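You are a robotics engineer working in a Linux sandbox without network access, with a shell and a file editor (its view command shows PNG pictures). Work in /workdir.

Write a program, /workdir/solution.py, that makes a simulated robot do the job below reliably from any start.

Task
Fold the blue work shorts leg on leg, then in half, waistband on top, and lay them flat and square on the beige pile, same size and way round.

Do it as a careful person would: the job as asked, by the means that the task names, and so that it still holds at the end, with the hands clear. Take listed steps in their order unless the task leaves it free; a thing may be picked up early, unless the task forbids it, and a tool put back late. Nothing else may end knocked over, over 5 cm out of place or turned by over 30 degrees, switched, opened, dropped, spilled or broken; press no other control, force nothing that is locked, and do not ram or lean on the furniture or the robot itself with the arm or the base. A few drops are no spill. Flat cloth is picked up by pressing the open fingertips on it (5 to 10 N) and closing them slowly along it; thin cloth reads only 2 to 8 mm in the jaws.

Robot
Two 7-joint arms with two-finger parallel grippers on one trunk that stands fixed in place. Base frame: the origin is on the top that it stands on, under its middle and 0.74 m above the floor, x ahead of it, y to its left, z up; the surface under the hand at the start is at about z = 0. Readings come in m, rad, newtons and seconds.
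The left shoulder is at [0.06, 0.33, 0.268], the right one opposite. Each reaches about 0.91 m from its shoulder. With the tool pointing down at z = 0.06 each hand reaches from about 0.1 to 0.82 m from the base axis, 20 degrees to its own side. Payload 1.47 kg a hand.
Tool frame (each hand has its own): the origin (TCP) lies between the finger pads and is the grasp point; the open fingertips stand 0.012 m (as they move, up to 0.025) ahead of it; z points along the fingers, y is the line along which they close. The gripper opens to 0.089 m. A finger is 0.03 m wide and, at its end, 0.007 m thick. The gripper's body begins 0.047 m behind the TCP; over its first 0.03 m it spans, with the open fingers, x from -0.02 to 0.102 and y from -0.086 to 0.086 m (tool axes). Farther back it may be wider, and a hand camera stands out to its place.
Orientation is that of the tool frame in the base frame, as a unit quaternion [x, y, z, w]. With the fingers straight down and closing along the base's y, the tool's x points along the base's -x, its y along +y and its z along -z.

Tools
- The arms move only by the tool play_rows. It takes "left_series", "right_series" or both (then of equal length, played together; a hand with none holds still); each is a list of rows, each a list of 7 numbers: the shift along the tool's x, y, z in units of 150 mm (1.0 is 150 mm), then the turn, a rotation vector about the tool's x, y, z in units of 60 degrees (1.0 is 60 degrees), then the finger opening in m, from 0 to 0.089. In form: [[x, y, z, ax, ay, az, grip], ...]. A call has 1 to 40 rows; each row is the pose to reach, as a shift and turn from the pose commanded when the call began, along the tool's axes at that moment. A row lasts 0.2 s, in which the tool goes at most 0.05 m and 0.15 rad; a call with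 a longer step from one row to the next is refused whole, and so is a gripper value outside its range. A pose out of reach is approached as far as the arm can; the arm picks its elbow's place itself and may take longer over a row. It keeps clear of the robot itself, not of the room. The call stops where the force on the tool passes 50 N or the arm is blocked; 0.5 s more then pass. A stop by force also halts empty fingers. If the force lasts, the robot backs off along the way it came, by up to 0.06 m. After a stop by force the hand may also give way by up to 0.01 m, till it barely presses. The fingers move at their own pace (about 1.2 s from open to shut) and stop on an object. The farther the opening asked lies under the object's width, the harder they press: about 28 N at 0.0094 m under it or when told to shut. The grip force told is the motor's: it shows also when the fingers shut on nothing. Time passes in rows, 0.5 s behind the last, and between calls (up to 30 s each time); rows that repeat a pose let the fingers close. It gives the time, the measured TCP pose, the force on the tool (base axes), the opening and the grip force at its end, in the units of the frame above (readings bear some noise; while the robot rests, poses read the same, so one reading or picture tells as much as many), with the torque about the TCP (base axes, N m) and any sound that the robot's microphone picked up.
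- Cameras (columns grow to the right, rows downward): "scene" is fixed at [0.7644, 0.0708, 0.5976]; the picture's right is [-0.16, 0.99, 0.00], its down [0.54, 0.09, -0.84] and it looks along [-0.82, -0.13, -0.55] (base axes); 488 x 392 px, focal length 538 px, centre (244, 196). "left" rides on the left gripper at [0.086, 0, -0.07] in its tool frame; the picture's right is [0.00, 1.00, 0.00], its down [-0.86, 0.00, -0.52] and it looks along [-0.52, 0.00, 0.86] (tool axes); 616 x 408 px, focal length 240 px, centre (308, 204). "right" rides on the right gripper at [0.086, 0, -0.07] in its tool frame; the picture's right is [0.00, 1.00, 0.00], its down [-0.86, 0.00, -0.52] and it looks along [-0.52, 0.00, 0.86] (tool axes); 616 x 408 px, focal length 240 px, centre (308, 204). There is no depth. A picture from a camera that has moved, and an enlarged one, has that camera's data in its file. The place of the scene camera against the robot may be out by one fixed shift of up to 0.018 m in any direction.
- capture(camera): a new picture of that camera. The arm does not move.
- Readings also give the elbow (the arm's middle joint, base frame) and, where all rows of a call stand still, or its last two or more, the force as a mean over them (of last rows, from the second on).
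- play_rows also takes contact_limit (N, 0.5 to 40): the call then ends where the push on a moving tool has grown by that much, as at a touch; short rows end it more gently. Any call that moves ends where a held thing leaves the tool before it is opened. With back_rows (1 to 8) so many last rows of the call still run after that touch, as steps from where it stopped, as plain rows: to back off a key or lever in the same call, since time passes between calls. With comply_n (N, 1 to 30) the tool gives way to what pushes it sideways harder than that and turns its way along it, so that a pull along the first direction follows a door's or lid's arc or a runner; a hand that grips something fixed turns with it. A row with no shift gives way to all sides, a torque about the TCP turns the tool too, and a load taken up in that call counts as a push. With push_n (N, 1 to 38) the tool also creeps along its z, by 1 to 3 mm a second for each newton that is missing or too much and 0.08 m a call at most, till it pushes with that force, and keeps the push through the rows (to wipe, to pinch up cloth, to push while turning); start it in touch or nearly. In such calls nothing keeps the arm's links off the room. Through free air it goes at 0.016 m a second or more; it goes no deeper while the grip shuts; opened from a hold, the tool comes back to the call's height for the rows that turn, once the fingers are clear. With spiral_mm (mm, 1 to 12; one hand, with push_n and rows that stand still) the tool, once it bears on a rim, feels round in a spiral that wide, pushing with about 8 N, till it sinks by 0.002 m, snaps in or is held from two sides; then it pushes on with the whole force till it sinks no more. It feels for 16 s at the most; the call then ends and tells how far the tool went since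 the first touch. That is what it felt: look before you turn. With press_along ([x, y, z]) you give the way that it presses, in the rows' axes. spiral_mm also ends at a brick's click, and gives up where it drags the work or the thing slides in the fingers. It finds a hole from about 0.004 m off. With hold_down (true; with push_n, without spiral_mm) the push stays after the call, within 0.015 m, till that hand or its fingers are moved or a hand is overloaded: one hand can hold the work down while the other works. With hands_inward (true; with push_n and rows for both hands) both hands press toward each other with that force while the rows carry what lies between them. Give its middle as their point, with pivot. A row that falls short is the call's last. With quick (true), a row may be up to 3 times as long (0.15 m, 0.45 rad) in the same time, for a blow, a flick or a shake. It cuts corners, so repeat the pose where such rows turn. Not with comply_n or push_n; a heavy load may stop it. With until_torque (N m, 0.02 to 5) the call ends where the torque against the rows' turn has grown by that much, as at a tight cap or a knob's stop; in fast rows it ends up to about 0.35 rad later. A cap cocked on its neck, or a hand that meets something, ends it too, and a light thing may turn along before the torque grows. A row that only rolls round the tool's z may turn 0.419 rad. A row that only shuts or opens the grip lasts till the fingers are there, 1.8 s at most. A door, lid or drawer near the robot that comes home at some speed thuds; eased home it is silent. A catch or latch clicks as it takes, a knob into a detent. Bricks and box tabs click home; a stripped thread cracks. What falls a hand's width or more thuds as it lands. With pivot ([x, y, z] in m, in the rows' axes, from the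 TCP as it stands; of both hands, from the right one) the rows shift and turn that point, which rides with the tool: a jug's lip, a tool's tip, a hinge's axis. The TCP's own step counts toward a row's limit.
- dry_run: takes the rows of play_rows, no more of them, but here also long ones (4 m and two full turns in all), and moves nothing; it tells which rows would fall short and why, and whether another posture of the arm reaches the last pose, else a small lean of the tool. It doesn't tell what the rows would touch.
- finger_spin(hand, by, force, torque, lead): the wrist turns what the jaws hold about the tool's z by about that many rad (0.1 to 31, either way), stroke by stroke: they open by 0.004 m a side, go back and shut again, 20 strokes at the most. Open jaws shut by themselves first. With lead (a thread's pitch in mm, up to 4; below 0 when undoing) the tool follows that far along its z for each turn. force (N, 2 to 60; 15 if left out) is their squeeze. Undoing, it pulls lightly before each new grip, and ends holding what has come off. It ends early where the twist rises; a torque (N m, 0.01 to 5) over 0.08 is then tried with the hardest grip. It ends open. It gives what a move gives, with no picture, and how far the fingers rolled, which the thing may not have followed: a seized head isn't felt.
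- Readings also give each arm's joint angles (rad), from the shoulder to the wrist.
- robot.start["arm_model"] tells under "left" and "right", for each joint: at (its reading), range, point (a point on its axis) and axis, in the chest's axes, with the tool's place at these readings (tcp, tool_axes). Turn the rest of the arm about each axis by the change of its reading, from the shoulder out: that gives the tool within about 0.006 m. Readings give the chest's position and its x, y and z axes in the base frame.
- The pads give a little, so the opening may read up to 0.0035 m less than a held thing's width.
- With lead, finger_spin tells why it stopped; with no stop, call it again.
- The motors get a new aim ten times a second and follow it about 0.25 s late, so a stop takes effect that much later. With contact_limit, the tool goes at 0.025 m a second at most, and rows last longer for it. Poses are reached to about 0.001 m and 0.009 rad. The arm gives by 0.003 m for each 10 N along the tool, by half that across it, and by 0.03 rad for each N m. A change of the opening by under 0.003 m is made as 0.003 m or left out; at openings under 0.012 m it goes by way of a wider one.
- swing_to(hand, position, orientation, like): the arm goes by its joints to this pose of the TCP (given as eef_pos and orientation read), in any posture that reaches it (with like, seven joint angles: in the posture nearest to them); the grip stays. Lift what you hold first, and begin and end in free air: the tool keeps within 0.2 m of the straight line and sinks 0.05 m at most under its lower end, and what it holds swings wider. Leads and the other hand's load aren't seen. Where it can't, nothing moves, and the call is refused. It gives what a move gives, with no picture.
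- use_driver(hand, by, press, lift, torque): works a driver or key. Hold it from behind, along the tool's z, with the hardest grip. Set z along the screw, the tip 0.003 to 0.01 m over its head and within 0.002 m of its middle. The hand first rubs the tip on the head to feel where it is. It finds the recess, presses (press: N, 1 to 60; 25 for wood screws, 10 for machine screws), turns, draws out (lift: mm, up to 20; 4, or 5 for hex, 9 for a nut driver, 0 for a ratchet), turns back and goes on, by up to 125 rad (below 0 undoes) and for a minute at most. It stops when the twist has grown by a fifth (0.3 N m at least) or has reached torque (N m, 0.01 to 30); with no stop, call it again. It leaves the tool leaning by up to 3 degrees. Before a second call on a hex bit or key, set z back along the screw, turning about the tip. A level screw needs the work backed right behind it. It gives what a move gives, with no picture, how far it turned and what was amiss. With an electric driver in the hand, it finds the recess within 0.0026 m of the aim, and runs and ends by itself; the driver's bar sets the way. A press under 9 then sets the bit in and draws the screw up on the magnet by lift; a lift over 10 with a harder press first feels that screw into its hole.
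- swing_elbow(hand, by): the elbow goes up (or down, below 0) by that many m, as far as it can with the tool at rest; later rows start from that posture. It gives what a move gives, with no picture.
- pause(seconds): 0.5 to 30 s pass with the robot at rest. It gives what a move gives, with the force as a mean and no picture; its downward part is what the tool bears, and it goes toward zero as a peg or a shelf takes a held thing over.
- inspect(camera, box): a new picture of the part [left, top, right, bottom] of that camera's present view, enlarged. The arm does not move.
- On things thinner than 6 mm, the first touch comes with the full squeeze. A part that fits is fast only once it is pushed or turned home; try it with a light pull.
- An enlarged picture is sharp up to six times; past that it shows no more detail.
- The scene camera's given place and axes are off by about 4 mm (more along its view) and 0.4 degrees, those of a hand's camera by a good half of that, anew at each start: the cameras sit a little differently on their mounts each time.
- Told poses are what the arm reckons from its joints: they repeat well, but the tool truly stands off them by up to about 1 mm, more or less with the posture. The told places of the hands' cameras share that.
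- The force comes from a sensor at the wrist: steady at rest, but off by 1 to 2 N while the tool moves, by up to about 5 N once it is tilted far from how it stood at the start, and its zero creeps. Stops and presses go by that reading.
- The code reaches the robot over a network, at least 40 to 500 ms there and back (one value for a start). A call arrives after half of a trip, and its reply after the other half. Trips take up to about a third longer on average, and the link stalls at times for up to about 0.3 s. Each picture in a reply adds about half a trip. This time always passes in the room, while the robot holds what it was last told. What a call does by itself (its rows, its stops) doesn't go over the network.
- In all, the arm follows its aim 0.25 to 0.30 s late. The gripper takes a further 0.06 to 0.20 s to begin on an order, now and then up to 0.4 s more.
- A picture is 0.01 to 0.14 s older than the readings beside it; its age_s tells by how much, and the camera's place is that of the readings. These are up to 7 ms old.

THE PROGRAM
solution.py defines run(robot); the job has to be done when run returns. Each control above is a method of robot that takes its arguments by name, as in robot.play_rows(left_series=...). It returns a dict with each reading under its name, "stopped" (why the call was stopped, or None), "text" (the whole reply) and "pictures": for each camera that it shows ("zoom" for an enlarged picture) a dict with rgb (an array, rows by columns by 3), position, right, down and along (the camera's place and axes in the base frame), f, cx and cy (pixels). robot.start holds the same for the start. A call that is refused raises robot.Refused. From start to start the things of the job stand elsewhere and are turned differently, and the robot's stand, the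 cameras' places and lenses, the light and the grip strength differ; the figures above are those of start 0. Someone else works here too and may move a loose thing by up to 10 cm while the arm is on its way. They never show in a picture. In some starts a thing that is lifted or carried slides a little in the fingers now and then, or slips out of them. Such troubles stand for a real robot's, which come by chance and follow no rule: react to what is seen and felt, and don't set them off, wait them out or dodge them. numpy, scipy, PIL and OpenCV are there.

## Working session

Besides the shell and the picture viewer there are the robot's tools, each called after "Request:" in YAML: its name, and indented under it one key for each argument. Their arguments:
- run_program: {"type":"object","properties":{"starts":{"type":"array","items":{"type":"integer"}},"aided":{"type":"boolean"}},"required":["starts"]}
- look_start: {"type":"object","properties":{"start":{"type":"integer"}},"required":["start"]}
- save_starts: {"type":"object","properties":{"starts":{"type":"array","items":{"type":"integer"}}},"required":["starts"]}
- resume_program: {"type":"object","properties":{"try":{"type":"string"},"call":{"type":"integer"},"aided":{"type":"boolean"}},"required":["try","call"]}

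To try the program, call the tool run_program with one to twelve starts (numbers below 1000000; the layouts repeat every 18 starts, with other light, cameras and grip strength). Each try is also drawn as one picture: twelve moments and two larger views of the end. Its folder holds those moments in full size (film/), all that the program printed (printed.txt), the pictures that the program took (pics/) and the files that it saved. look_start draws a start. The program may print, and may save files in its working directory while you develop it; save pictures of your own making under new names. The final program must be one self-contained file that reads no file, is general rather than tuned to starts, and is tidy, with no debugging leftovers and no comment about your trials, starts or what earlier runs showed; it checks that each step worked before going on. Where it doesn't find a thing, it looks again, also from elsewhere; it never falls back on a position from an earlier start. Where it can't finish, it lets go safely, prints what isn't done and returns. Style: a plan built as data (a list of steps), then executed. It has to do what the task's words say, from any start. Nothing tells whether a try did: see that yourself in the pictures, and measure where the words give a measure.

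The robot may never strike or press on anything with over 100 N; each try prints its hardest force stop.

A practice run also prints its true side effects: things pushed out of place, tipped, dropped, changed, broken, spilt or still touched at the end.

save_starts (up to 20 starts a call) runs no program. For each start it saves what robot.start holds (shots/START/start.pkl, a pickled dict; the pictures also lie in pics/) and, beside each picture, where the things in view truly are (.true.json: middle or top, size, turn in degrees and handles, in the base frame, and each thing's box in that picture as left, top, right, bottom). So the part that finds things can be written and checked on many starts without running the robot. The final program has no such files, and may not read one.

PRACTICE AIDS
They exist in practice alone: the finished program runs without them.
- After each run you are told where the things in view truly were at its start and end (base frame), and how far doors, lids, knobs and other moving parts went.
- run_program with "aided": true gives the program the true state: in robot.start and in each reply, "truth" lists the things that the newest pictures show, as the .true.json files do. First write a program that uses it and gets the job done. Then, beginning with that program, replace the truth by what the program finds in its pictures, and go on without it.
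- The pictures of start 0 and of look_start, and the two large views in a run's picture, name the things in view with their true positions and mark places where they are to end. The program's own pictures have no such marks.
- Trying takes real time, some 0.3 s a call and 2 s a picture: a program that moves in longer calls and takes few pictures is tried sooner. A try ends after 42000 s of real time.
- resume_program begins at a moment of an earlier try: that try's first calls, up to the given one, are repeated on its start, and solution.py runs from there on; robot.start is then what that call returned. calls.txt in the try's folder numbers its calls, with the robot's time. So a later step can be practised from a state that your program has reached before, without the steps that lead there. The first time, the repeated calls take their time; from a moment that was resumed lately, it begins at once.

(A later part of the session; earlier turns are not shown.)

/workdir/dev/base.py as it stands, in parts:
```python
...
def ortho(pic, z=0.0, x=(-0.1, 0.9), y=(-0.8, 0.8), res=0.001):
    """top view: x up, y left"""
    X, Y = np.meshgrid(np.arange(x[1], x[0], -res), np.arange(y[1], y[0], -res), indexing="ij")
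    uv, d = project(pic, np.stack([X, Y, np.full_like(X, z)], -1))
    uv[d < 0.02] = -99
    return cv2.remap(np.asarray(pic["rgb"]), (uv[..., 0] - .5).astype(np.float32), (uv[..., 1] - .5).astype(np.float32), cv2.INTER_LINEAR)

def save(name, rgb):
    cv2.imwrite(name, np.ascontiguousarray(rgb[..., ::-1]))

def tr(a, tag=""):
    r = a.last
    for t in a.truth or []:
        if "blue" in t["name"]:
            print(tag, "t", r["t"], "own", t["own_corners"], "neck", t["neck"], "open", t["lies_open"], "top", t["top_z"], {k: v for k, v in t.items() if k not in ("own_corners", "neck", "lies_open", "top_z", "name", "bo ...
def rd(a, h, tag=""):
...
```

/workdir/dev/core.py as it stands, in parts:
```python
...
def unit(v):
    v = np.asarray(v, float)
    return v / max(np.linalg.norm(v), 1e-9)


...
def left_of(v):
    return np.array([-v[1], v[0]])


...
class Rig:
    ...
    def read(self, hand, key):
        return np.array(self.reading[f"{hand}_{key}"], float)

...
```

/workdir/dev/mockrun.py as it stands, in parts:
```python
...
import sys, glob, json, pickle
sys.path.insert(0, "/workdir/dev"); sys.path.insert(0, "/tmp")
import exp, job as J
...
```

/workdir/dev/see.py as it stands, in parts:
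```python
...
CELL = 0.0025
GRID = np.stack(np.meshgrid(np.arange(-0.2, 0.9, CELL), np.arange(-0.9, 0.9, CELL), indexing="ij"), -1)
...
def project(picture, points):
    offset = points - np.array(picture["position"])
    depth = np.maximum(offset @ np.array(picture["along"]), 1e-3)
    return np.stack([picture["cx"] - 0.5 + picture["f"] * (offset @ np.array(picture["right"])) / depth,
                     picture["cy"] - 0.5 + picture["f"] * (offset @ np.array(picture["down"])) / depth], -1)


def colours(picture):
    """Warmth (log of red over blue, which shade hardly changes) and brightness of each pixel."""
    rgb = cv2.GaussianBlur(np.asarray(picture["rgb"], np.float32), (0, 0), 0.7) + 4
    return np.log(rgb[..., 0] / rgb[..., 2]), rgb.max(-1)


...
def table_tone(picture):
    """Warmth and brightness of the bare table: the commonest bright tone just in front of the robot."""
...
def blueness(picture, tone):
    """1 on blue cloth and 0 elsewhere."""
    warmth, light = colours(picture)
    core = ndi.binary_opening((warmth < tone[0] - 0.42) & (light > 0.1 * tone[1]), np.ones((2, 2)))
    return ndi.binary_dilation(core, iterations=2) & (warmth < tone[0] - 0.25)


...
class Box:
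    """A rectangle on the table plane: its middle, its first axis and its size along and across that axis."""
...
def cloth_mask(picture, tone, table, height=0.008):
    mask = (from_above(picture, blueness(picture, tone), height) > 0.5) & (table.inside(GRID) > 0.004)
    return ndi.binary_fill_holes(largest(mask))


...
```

View /tmp/a.png

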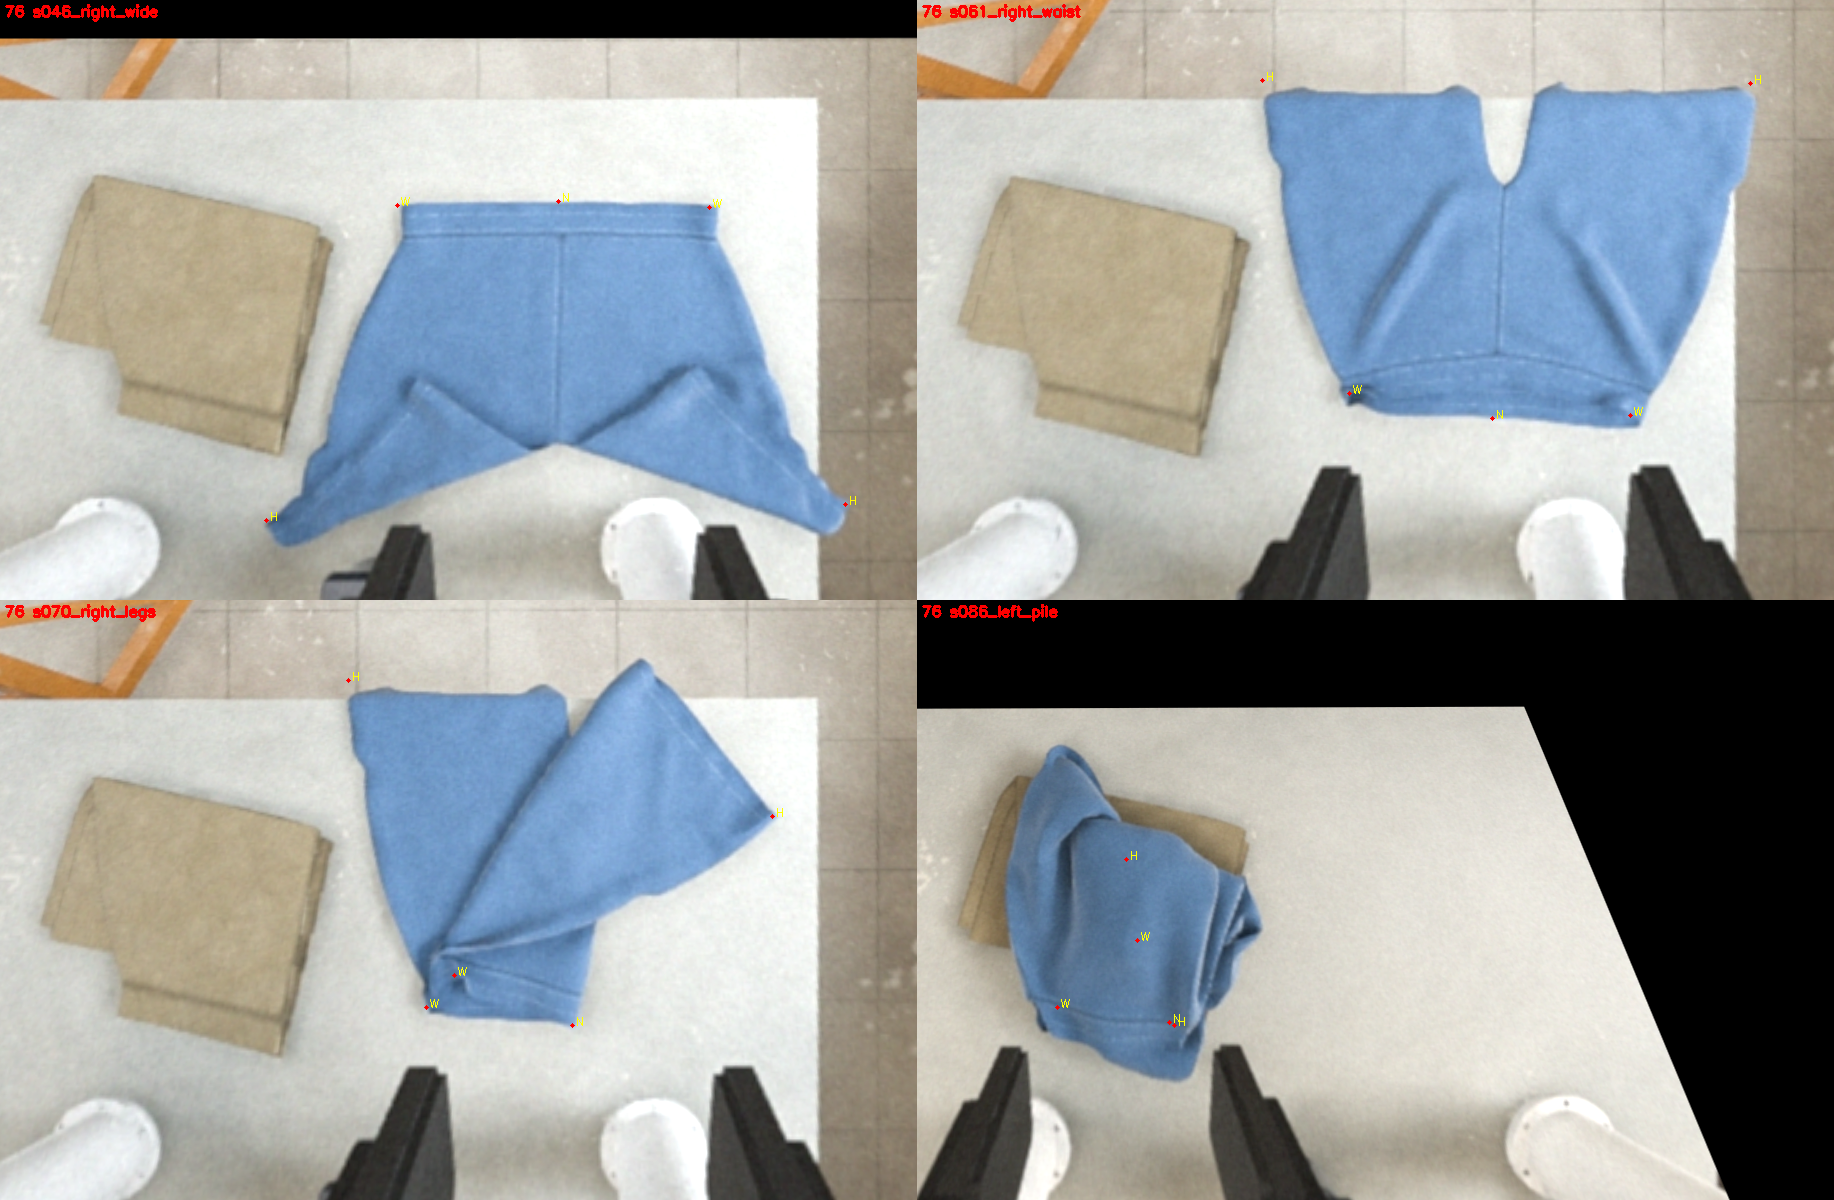

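View /tmp/m.png

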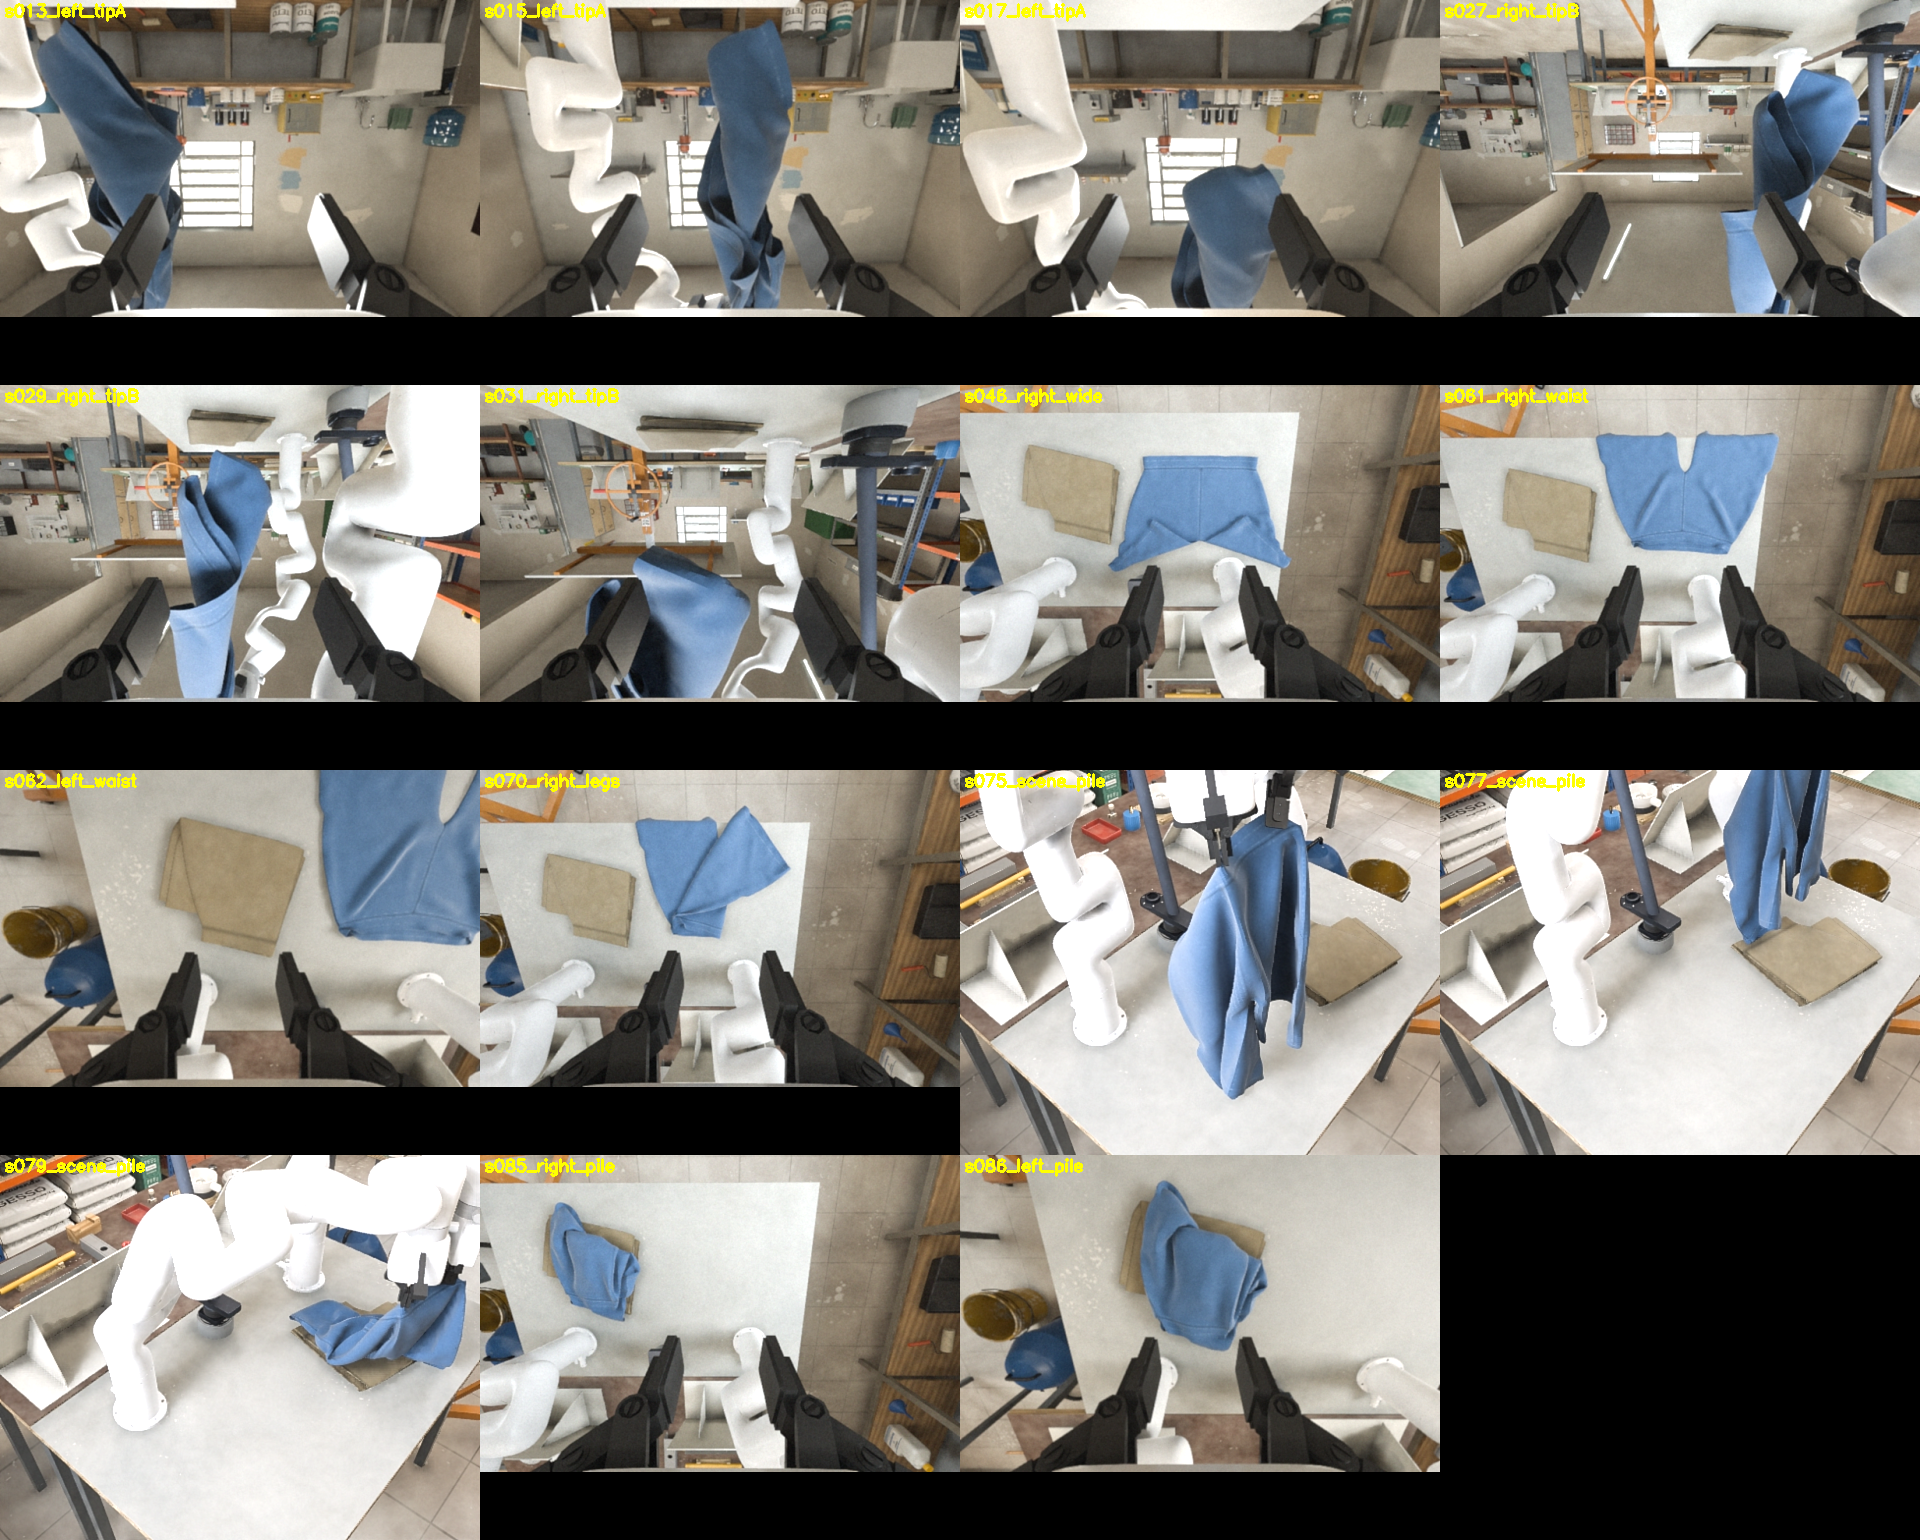

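```bash
cd /workdir; cat > /tmp/t6.py <<'E'
import sys,glob,re; sys.path.insert(0,'/workdir/dev')
from base import *
ims=[]
for s in (21,76,43,55,90,110):
    d=f'/workdir/runs/011_start{s}'
    h='left' if s==90 else 'right'
    p=pickle.load(open(glob.glob(d+f'/s00?_{h}_round.pkl')[0],'rb'))
    b=[t for t in p['truth'] if 'blue' in t['name']][0]; c=b['centre']; res=0.0008
    X=(c[0]-0.24,c[0]+0.24); Y=(c[1]-0.24,c[1]+0.24)
    im=np.clip(ortho(p,0.03,X,Y,res)*1.4,0,255).astype(np.uint8)
    px=lambda c:(int((Y[1]-c[1])/res),int((X[1]-c[0])/res))
    for c,n in zip(b['own_corners']+[b['neck']],["H","H","W","W","N"]):
        cv2.circle(im,px(c),3,(255,0,0),-1); cv2.putText(im,n,px(c),0,0.6,(255,255,0),1)
    m=re.search(r"pinch \{'\w+': \(array\(\[(.*?)\]",open(d+'/log.txt').read()); q=[float(v) for v in m.group(1).split(',')]
    cv2.circle(im,px(q),8,(0,255,0),2); cv2.putText(im,str(s),(5,25),0,0.8,(255,0,0),2); ims.append(im[:598,:598])
save('/tmp/a.png',np.vstack([np.hstack(ims[:3]),np.hstack(ims[3:])]))
E
python3 /tmp/t6.py; cd runs; for s in 21 43 55 90 110; do echo "== $s"; grep -E "pic .*tip|tip[12]|took|==" 011_start$s/log.txt | sed -E "s/'own_corners': //; s/, 'lies_open.*//" | awk '!/pic/ || (n++%3==2)' | cut -c1-220 | head -24; done
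```

```text
== 21
[0 t0.0] == round
[10 t23.6] == tipA
[17 t33.1] pic s017_left_tipA {[[0.416, -0.184, 0.65], [0.441, -0.172, 0.244], [0.465, -0.318, 0.32], [0.354, -0.177, 0.598]], 'neck': [0.362, -0.3, 0.486]
[17 t33.1] tip1 [ 0.404 -0.248  0.24 ]
[19 t35.8] tip2 [ 0.426 -0.195  0.25 ]
[21 t42.1] took 0.0039
[26 t53.9] == tipB
[30 t59.0] pic s030_right_tipB {[[0.298, -0.238, 0.189], [0.312, -0.211, 0.887], [0.386, -0.353, 0.464], [0.381, -0.226, 0.225]], 'neck': [0.271, -0.277, 0.359]
[30 t59.0] tip1 [ 0.269 -0.189  0.195]
[32 t61.5] tip2 [ 0.289 -0.236  0.2  ]
[34 t70.7] took 0.0036
[34 t70.7] == wide
[49 t103.1] == waist
[66 t142.5] == legs
[74 t162.8] == pile
== 43
[0 t0.0] == round
[10 t19.9] == tipA
[16 t28.9] pic s016_left_tipA {[[0.483, -0.242, 0.4], [0.452, -0.212, 0.386], [0.415, -0.297, 0.542], [0.374, -0.248, 0.556]], 'neck': [0.31, -0.301, 0.669]
[16 t28.9] tip1 [ 0.488 -0.208  0.415]
[18 t31.0] tip2 [ 0.467 -0.173  0.41 ]
[20 t36.6] took 0.0048
[22 t43.8] == tipB
[26 t47.1] pic s026_right_tipB {[[0.362, -0.282, 0.847], [0.36, -0.225, 0.874], [0.447, -0.261, 0.482], [0.422, -0.221, 0.458]], 'neck': [0.294, -0.239, 0.374]
[26 t47.1] tip1 [ 0.369 -0.245  0.415]
[28 t49.0] tip2 [ 0.324 -0.289  0.38 ]
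[30 t53.5] took 0.0
[33 t60.1] == tipA
[37 t64.1] pic s037_right_tipA {[[0.362, -0.28, 0.849], [0.36, -0.227, 0.875], [0.453, -0.246, 0.485], [0.427, -0.215, 0.46]], 'neck': [0.302, -0.24, 0.374]
[37 t64.1] tip1 [ 0.302 -0.235  0.38 ]
[39 t66.1] tip2 [ 0.305 -0.239  0.38 ]
[41 t72.1] took 0.0048
[43 t79.4] == tipB
[48 t85.0] pic s048_left_tipB {[[0.425, -0.181, 0.321], [0.33, -0.265, 0.33], [0.485, -0.193, 0.734], [0.43, -0.333, 0.71]], 'neck': [0.439, -0.267, 0.878]
[48 t85.0] tip1 [ 0.431 -0.231  0.33 ]
[50 t87.6] tip2 [ 0.42  -0.196  0.33 ]
[52 t95.3] took 0.0032
[52 t95.3] == wide
[65 t117.7] == wide2
[80 t151.4] == waist
== 55
[0 t0.0] == round
[10 t22.1] == tipA
[14 t26.3] pic s014_left_tipA {[[0.373, -0.152, 0.585], [0.353, -0.158, 0.549], [0.401, -0.039, 0.365], [0.34, 0.013, 0.357]], 'neck': [0.291, -0.117, 0.411]
[14 t26.3] tip1 [ 0.338 -0.024  0.36 ]
[16 t27.4] tip2 [ 0.344 -0.015  0.36 ]
[18 t32.6] took 0.0068
[20 t39.6] == tipB
[24 t42.9] pic s024_right_tipB {[[0.441, -0.085, 0.542], [0.405, -0.097, 0.378], [0.345, -0.133, 0.842], [0.33, -0.089, 0.896]], 'neck': [0.369, -0.164, 0.752]
[24 t42.9] tip1 [ 0.371 -0.145  0.355]
[26 t44.4] tip2 [ 0.359 -0.192  0.35 ]
[28 t48.2] took 0.0
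[30 t53.2] == tipA
[34 t57.1] pic s034_right_tipA {[[0.437, -0.099, 0.539], [0.392, -0.111, 0.374], [0.345, -0.132, 0.844], [0.332, -0.088, 0.896]], 'neck': [0.369, -0.166, 0.756]
[34 t57.1] tip1 [ 0.332 -0.018  0.37 ]
[36 t59.1] tip2 [ 0.369 -0.092  0.37 ]
[38 t64.4] took 0.0065
[40 t71.4] == tipB
[44 t74.7] pic s044_left_tipB {[[0.445, -0.088, 0.282], [0.347, -0.08, 0.879], [0.275, -0.153, 0.409], [0.318, 0.007, 0.294]], 'neck': [0.312, -0.141, 0.372]
[44 t74.7] tip1 [ 0.395 -0.065  0.31 ]
[46 t76.3] tip2 [ 0.363 -0.044  0.325]
[48 t81.9] took 0.0047
[48 t81.9] == wide
[62 t107.8] == wide2
[79 t153.4] == waist
== 90
[0 t0.0] == round
[10 t31.2] == tipA
[14 t36.2] pic s014_right_tipA {[[0.434, 0.004, 0.374], [0.312, 0.044, 0.554], [0.366, -0.011, 0.403], [0.4, 0.015, 0.369]], 'neck': [0.344, 0.131, 0.452]
[14 t36.2] tip1 [ 0.395 -0.019  0.375]
[16 t37.6] tip2 [ 0.403 -0.032  0.375]
[18 t43.9] took 0.0057
[20 t51.0] == tipB
[24 t55.3] pic s024_left_tipB {[[0.351, 0.102, 0.819], [0.444, 0.092, 0.381], [0.373, 0.074, 0.85], [0.396, 0.088, 0.869]], 'neck': [0.503, 0.07, 0.725]
[24 t55.3] tip1 [0.366 0.073 0.345]
[26 t58.0] tip2 [0.376 0.086 0.345]
[28 t62.5] took 0.0017
[28 t62.5] == wide
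[40 t86.9] == wide2
[54 t119.6] == waist
[67 t151.7] == waist2
[81 t185.0] == legs
[89 t202.1] == pile
== 110
[0 t0.0] == round
[10 t27.3] == tipA
[14 t31.6] pic s014_left_tipA {[[0.374, 0.052, 0.342], [0.3, -0.066, 0.505], [0.401, -0.012, 0.366], [0.356, 0.094, 0.347]], 'neck': [0.249, 0.019, 0.423]
[14 t31.6] tip1 [0.373 0.065 0.355]
[16 t33.0] tip2 [0.378 0.072 0.355]
[18 t41.0] took 0.0081
[20 t48.1] == tipB
[24 t52.4] pic s024_right_tipB {[[0.388, -0.032, 0.875], [0.357, 0.028, 0.22], [0.326, -0.124, 0.56], [0.351, -0.005, 0.899]], 'neck': [0.379, -0.082, 0.748]
[24 t52.4] tip1 [0.346 0.031 0.23 ]
[26 t54.4] tip2 [0.351 0.016 0.23 ]
[28 t58.7] took 0.0
[30 t64.8] == tipA
[34 t69.9] pic s034_right_tipA {[[0.387, -0.033, 0.875], [0.361, 0.033, 0.22], [0.322, -0.12, 0.561], [0.35, -0.003, 0.899]], 'neck': [0.378, -0.083, 0.749]
[34 t69.9] tip1 [0.34  0.114 0.195]
[36 t72.8] tip2 [ 0.378 -0.04   0.27 ]
[38 t78.5] took 0.0
[40 t84.1] == tipA
[44 t89.8] pic s044_right_tipA {[[0.387, -0.033, 0.874], [0.361, 0.038, 0.22], [0.319, -0.118, 0.56], [0.351, -0.004, 0.898]], 'neck': [0.377, -0.083, 0.748]
[44 t89.8] tip1 [0.338 0.11  0.2  ]
[46 t92.7] tip2 [ 0.372 -0.045  0.275]
[48 t98.4] took 0.0
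```

View /tmp/a.png

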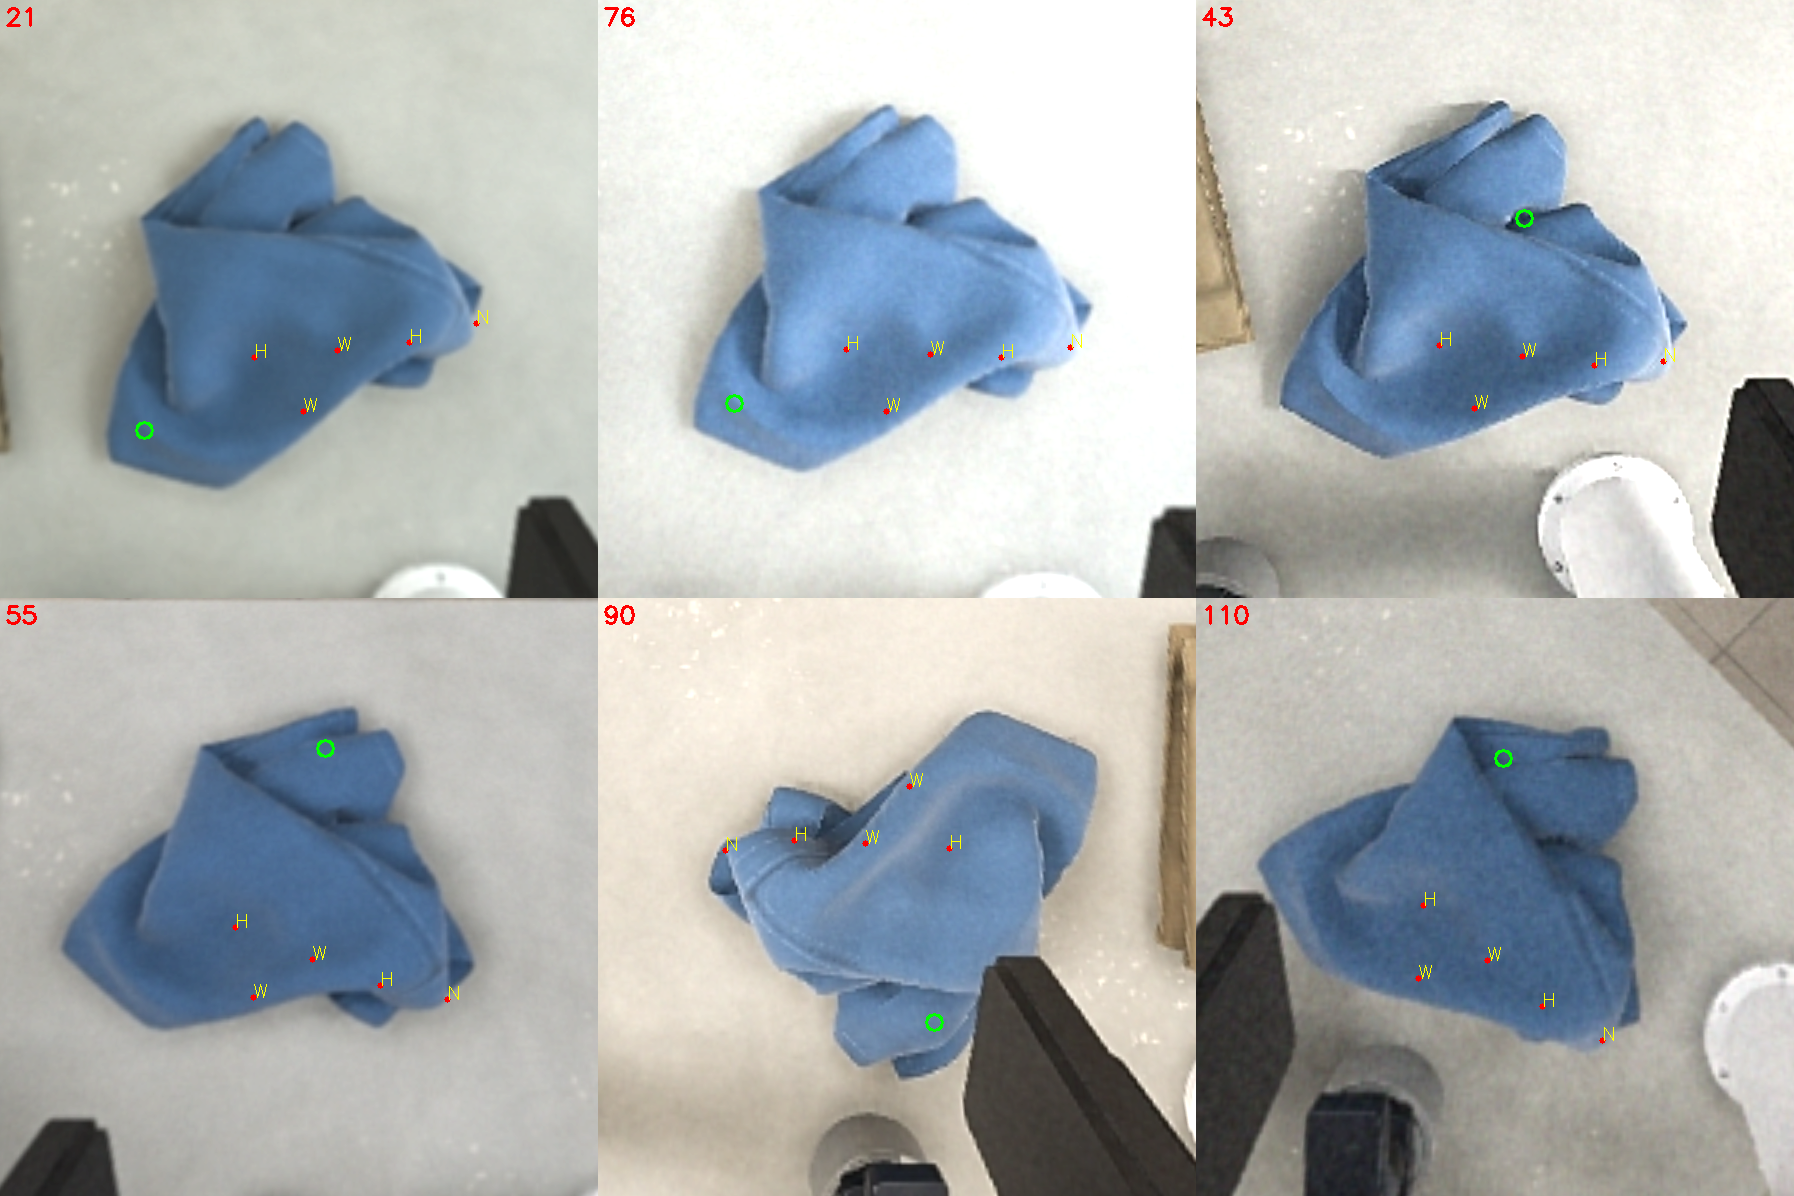

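```bash
cd /workdir; cat > /tmp/t7.py <<'E'
import sys,glob,re; sys.path.insert(0,'/workdir/dev')
from see import *
import pickle
rows=[]
for s,ns in ((43,(24,26,28)),(55,(22,24,26)),(110,(22,24,26)),(110,(32,34,36)),(55,(32,34,36))):
    row=[]
    for n in ns:
        f=glob.glob(f'/workdir/runs/011_start{s}/s{n:03d}*.pkl')[0]; p=pickle.load(open(f,'rb'))
        im=np.array(p['rgb']).copy(); b=[t for t in p['truth'] if 'blue' in t['name']][0]
        m=blueness(p,(0.0,150)); im[m^ndi.binary_erosion(m)]=(0,255,0)
        for c,k in zip(b['own_corners']+[b['neck']],"HHWWN"):
            q=tuple(int(v) for v in np.clip(project(p,np.array(c)),-999,999)); cv2.circle(im,q,3,(255,0,0),-1); cv2.putText(im,k,q,0,0.6,(255,255,0),1)
        im=im[::-1,::-1].copy(); cv2.putText(im,f"{s} {n}",(5,25),0,0.8,(255,0,0),2); row.append(im)
    rows.append(np.hstack(row))
cv2.imwrite('/tmp/a.png',np.vstack(rows)[...,::-1])
E
python3 /tmp/t7.py
```

```text
(no output)
```

View /tmp/a.png

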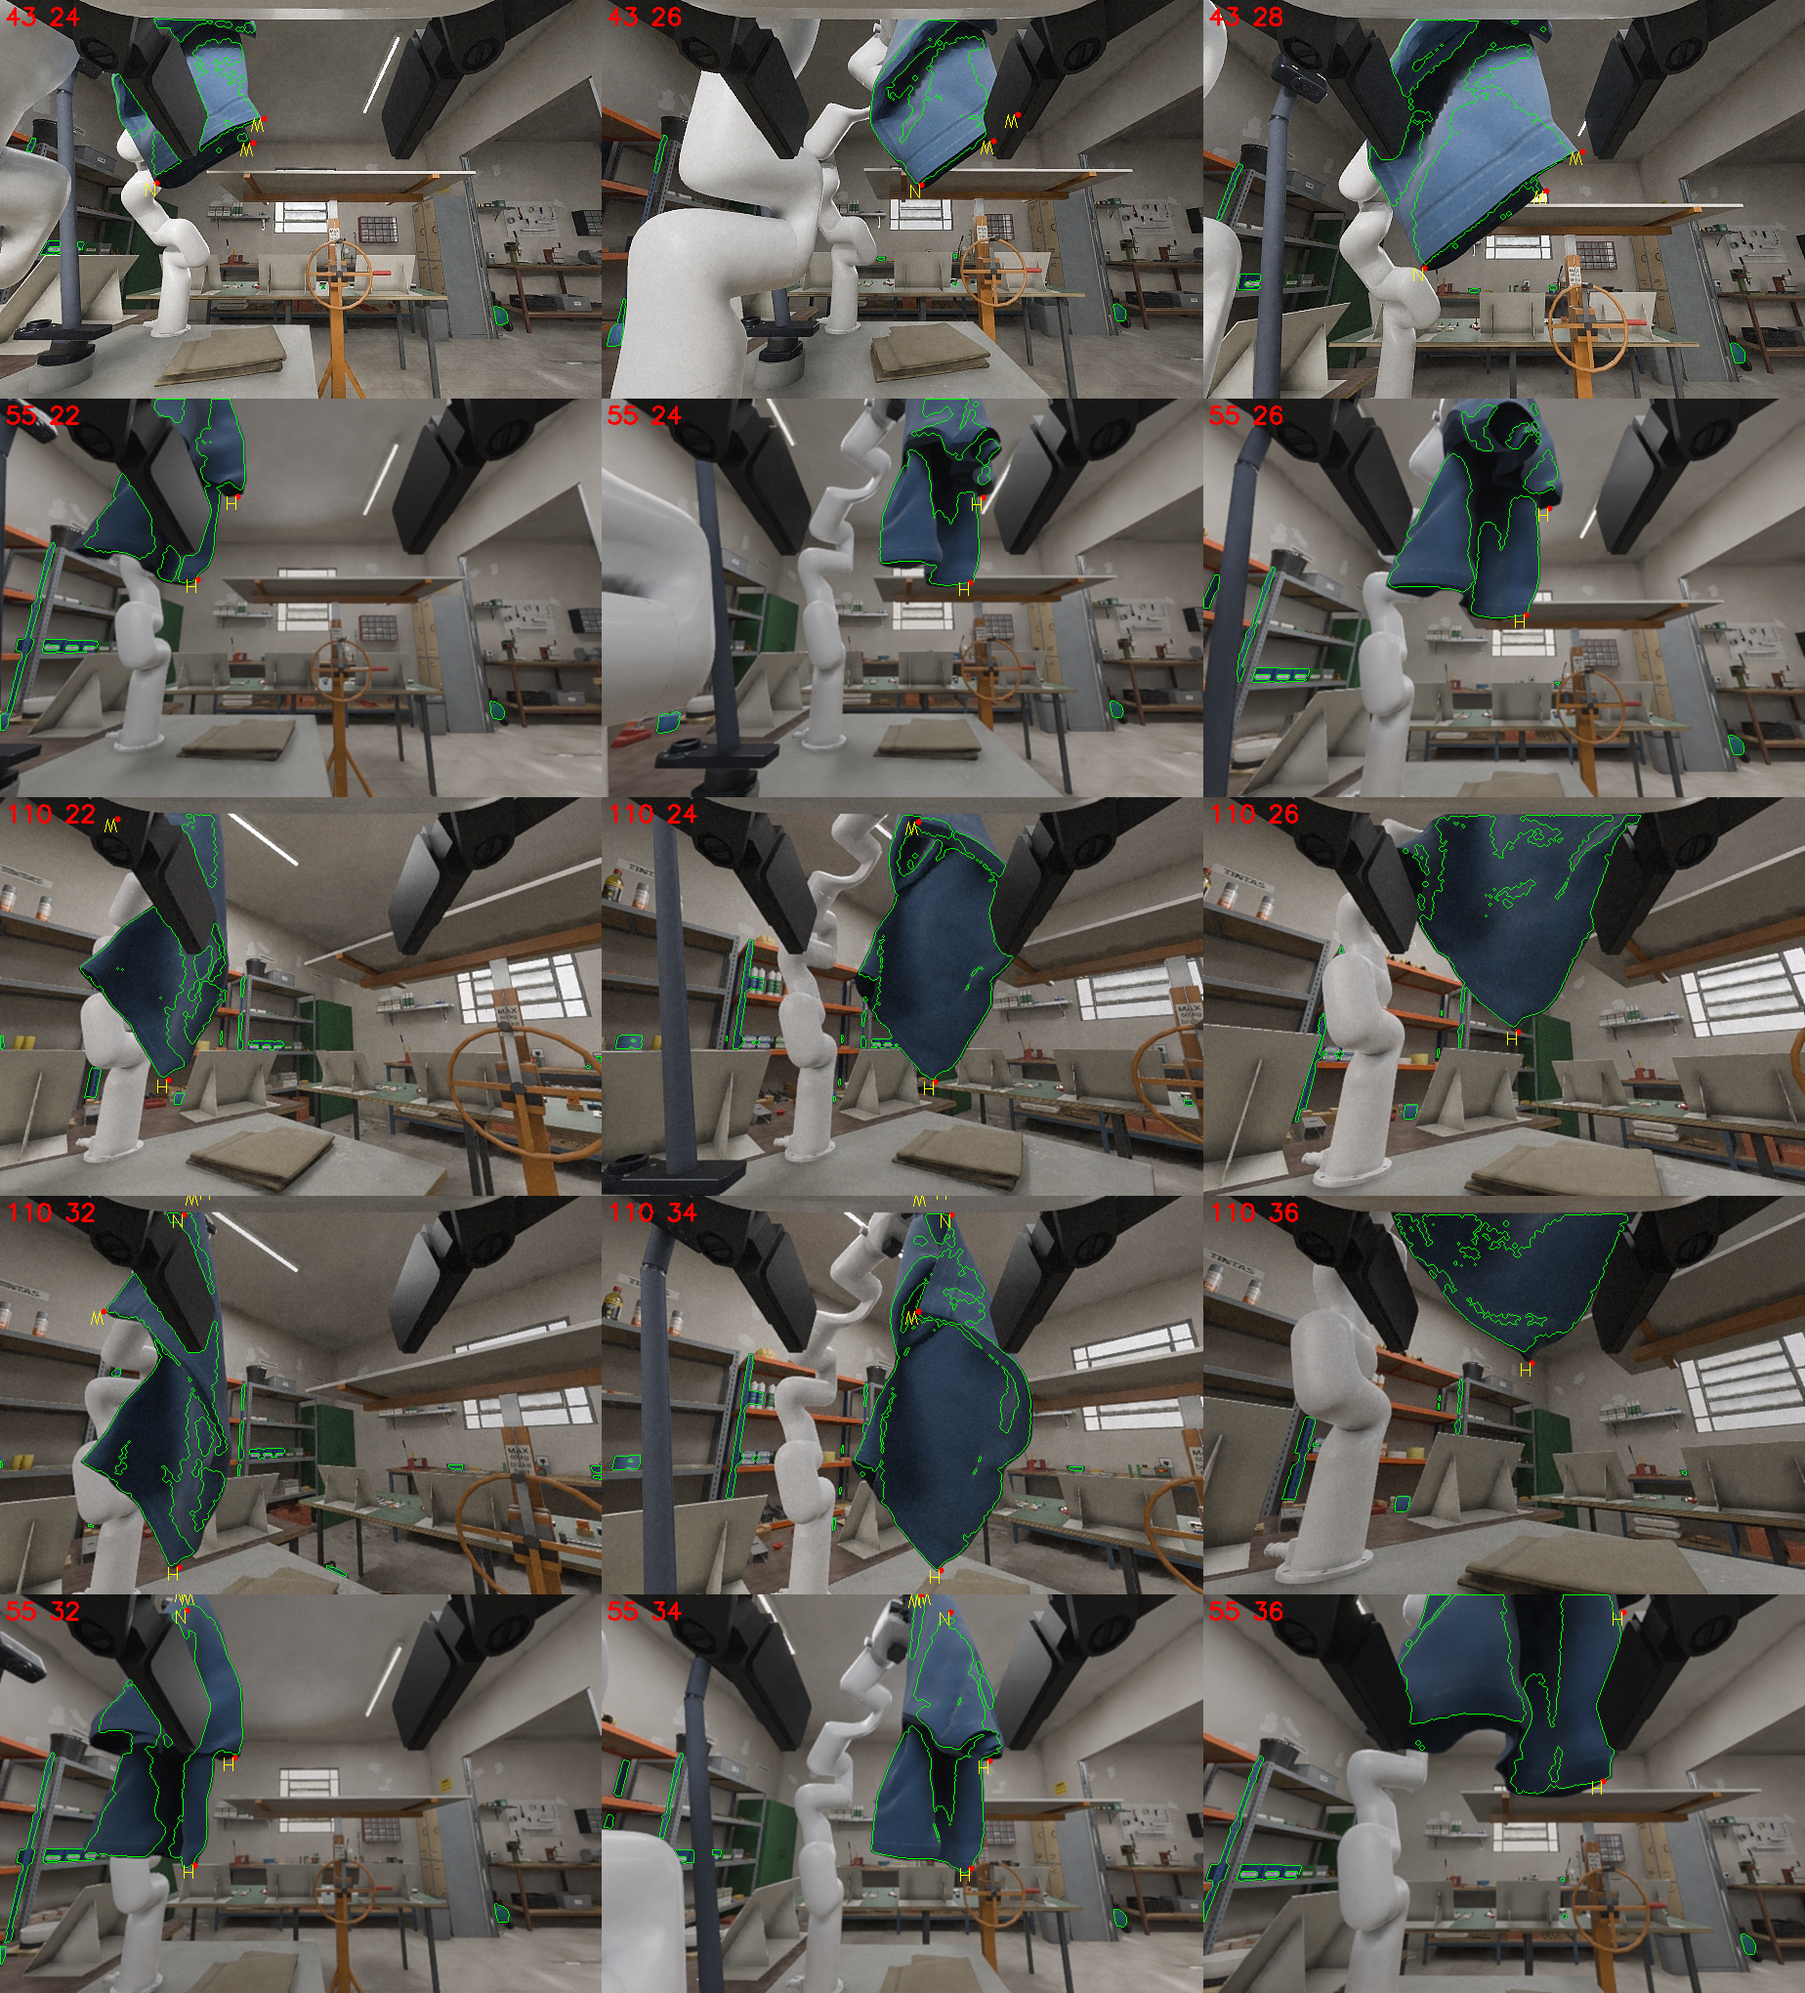

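```bash
cd /workdir; cat > /tmp/t8.py <<'E'
import sys,glob,re; sys.path.insert(0,'/workdir/dev')
from see import *
import pickle
np.set_printoptions(precision=3,suppress=True,linewidth=200)
T=Box([0.25,0],[1,0],[0.9,1.6])
for s,n in ((76,46),(21,49),(55,79),(76,61),(21,65)):
    p=pickle.load(open(glob.glob(f'/workdir/runs/011_start{s}/s{n:03d}*.pkl')[0],'rb'))
    r=pickle.load(open(glob.glob(f'/workdir/runs/011_start{s}/s00?_right_round.pkl')[0],'rb')); tone=table_tone(r)
    b=[t for t in p['truth'] if 'blue' in t['name']][0]; c=np.array(b['own_corners'])[:,:2]; N=np.array(b['neck'][:2])
    m=cloth_mask(p,tone,T,0.005); P=GRID[m]
    ax=left_of(unit(c[2]-c[3])); ax=ax*np.sign((P.mean(0)-N)@ax)
    if n in (61,65): ax=np.array([1.,0])
    L=(P-N)@np.array([ax,left_of(ax)]).T
    print(s,n,tone,table_tone(p),'WW',np.linalg.norm(c[2]-c[3]),'smin',L[abs(L[:,1])<0.1,0].min(),'crotch',L[abs(L[:,1])<0.004,0].max(), 'area',m.sum()*CELL**2)
    print('  ',' '.join(f"{a:.2f}:{(L[k,1].max()-L[k,1].min())/2:.3f}" for a in np.arange(0.01,0.4,0.03) if (k:=abs(L[:,0]-a)<0.002).any()))
    print('  in',' '.join(f"{a:.2f}:{(L[k&(L[:,1]>0),1].min()-L[k&(L[:,1]<0),1].max())/2:.3f}" for a in np.arange(0.28,0.38,0.015) if (k:=abs(L[:,0]-a)<0.002).any() and n in(61,65)))
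ims=[]
for s,n in ((43,28),(55,24),(110,26),(21,32),(76,17),(90,26)):
    f=glob.glob(f'/workdir/runs/011_start{s}/s{n:03d}*.pkl')[0]; p=pickle.load(open(f,'rb')); h='left' if '_left_' in f else 'right'
    r=pickle.load(open(glob.glob(f'/workdir/runs/011_start{s}/s00?_{h}_round.pkl')[0],'rb')); tone=table_tone(r)
    w,l=colours(p); print(s,tone,np.median(w[l>60]),np.median(l))
    v=np.clip((w-tone[0]+1.0)/1.3,0,1); im=cv2.applyColorMap((v*255).astype(np.uint8),cv2.COLORMAP_JET); im[l<0.12*tone[1]]=0
    m=w<tone[0]-0.25; im[m^ndi.binary_erosion(m)]=255
    ims.append(im[::-1,::-1])
cv2.imwrite('/tmp/a.png',np.vstack([np.hstack(ims[:3]),np.hstack(ims[3:])]))
E
python3 /tmp/t8.py
```

```text
76 46 (np.float64(0.012500000000000342), np.float32(176.31845)) (np.float64(0.017500000000000345), np.float32(170.74637)) WW 0.37401203189202353 smin -2.1389686208271854e-05 crotch 0.28803084075942337 area 0.17234375000000002
   0.01:0.189 0.04:0.189 0.07:0.203 0.10:0.216 0.13:0.230 0.16:0.244 0.19:0.251 0.22:0.264 0.25:0.273 0.28:0.280 0.31:0.299 0.34:0.314 0.37:0.338 0.40:0.033
  in 
21 49 (np.float64(0.037500000000000366), np.float32(138.67535)) (np.float64(0.04250000000000037), np.float32(142.63394)) WW 0.3561404217440081 smin 0.0067304912715661315 crotch 0.29970481721033626 area 0.17051875
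   0.01:0.179 0.04:0.179 0.07:0.191 0.10:0.209 0.13:0.224 0.16:0.239 0.19:0.251 0.22:0.264 0.25:0.270 0.28:0.276 0.31:0.300 0.34:0.319 0.37:0.333 0.40:0.029
  in 
55 79 (np.float64(0.027500000000000354), np.float32(139.3805)) (np.float64(0.02250000000000035), np.float32(135.72096)) WW 0.3335416016031584 smin -0.020196880891674082 crotch 0.2783640767860471 area 0.16934375000000002
   0.01:0.173 0.04:0.191 0.07:0.207 0.10:0.222 0.13:0.236 0.16:0.249 0.19:0.260 0.22:0.268 0.25:0.274 0.28:0.287 0.31:0.309 0.34:0.308 0.37:0.297
  in 
76 61 (np.float64(0.012500000000000342), np.float32(176.31845)) (np.float64(0.017500000000000345), np.float32(172.64406)) WW 0.33807987221956887 smin -0.005499999999999644 crotch 0.2970000000000006 area 0.19041875
   0.01:0.164 0.04:0.190 0.07:0.207 0.10:0.220 0.13:0.234 0.16:0.245 0.19:0.254 0.22:0.260 0.25:0.266 0.28:0.271 0.31:0.282 0.34:0.290 0.37:0.294
  in 0.28:0.001 0.30:0.001 0.31:0.022 0.33:0.025 0.34:0.027 0.36:0.031 0.37:0.032
21 65 (np.float64(0.037500000000000366), np.float32(138.67535)) (np.float64(0.037500000000000366), np.float32(142.28224)) WW 0.33199999999999996 smin -0.01299999999999965 crotch 0.3095000000000008 area 0.18164375000000002
   0.01:0.177 0.04:0.191 0.07:0.207 0.10:0.222 0.13:0.235 0.16:0.244 0.19:0.252 0.22:0.259 0.25:0.264 0.28:0.274 0.31:0.284 0.34:0.287 0.37:0.286
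  in 0.28:0.001 0.30:0.001 0.31:0.022 0.33:0.025 0.34:0.027 0.36:0.029 0.37:0.035
43 (np.float64(0.05250000000000038), np.float32(166.715)) 0.11306432 96.76328
55 (np.float64(0.027500000000000354), np.float32(139.3805)) 0.082363635 112.25432
110 (np.float64(0.05250000000000038), np.float32(144.77266)) 0.13718644 99.14555
21 (np.float64(0.037500000000000366), np.float32(138.67535)) 0.09480051 107.95845
76 (np.float64(0.06750000000000039), np.float32(162.2195)) 0.1327456 113.41823
90 (np.float64(0.10250000000000042), np.float32(177.18889)) 0.16252759 138.93585
```

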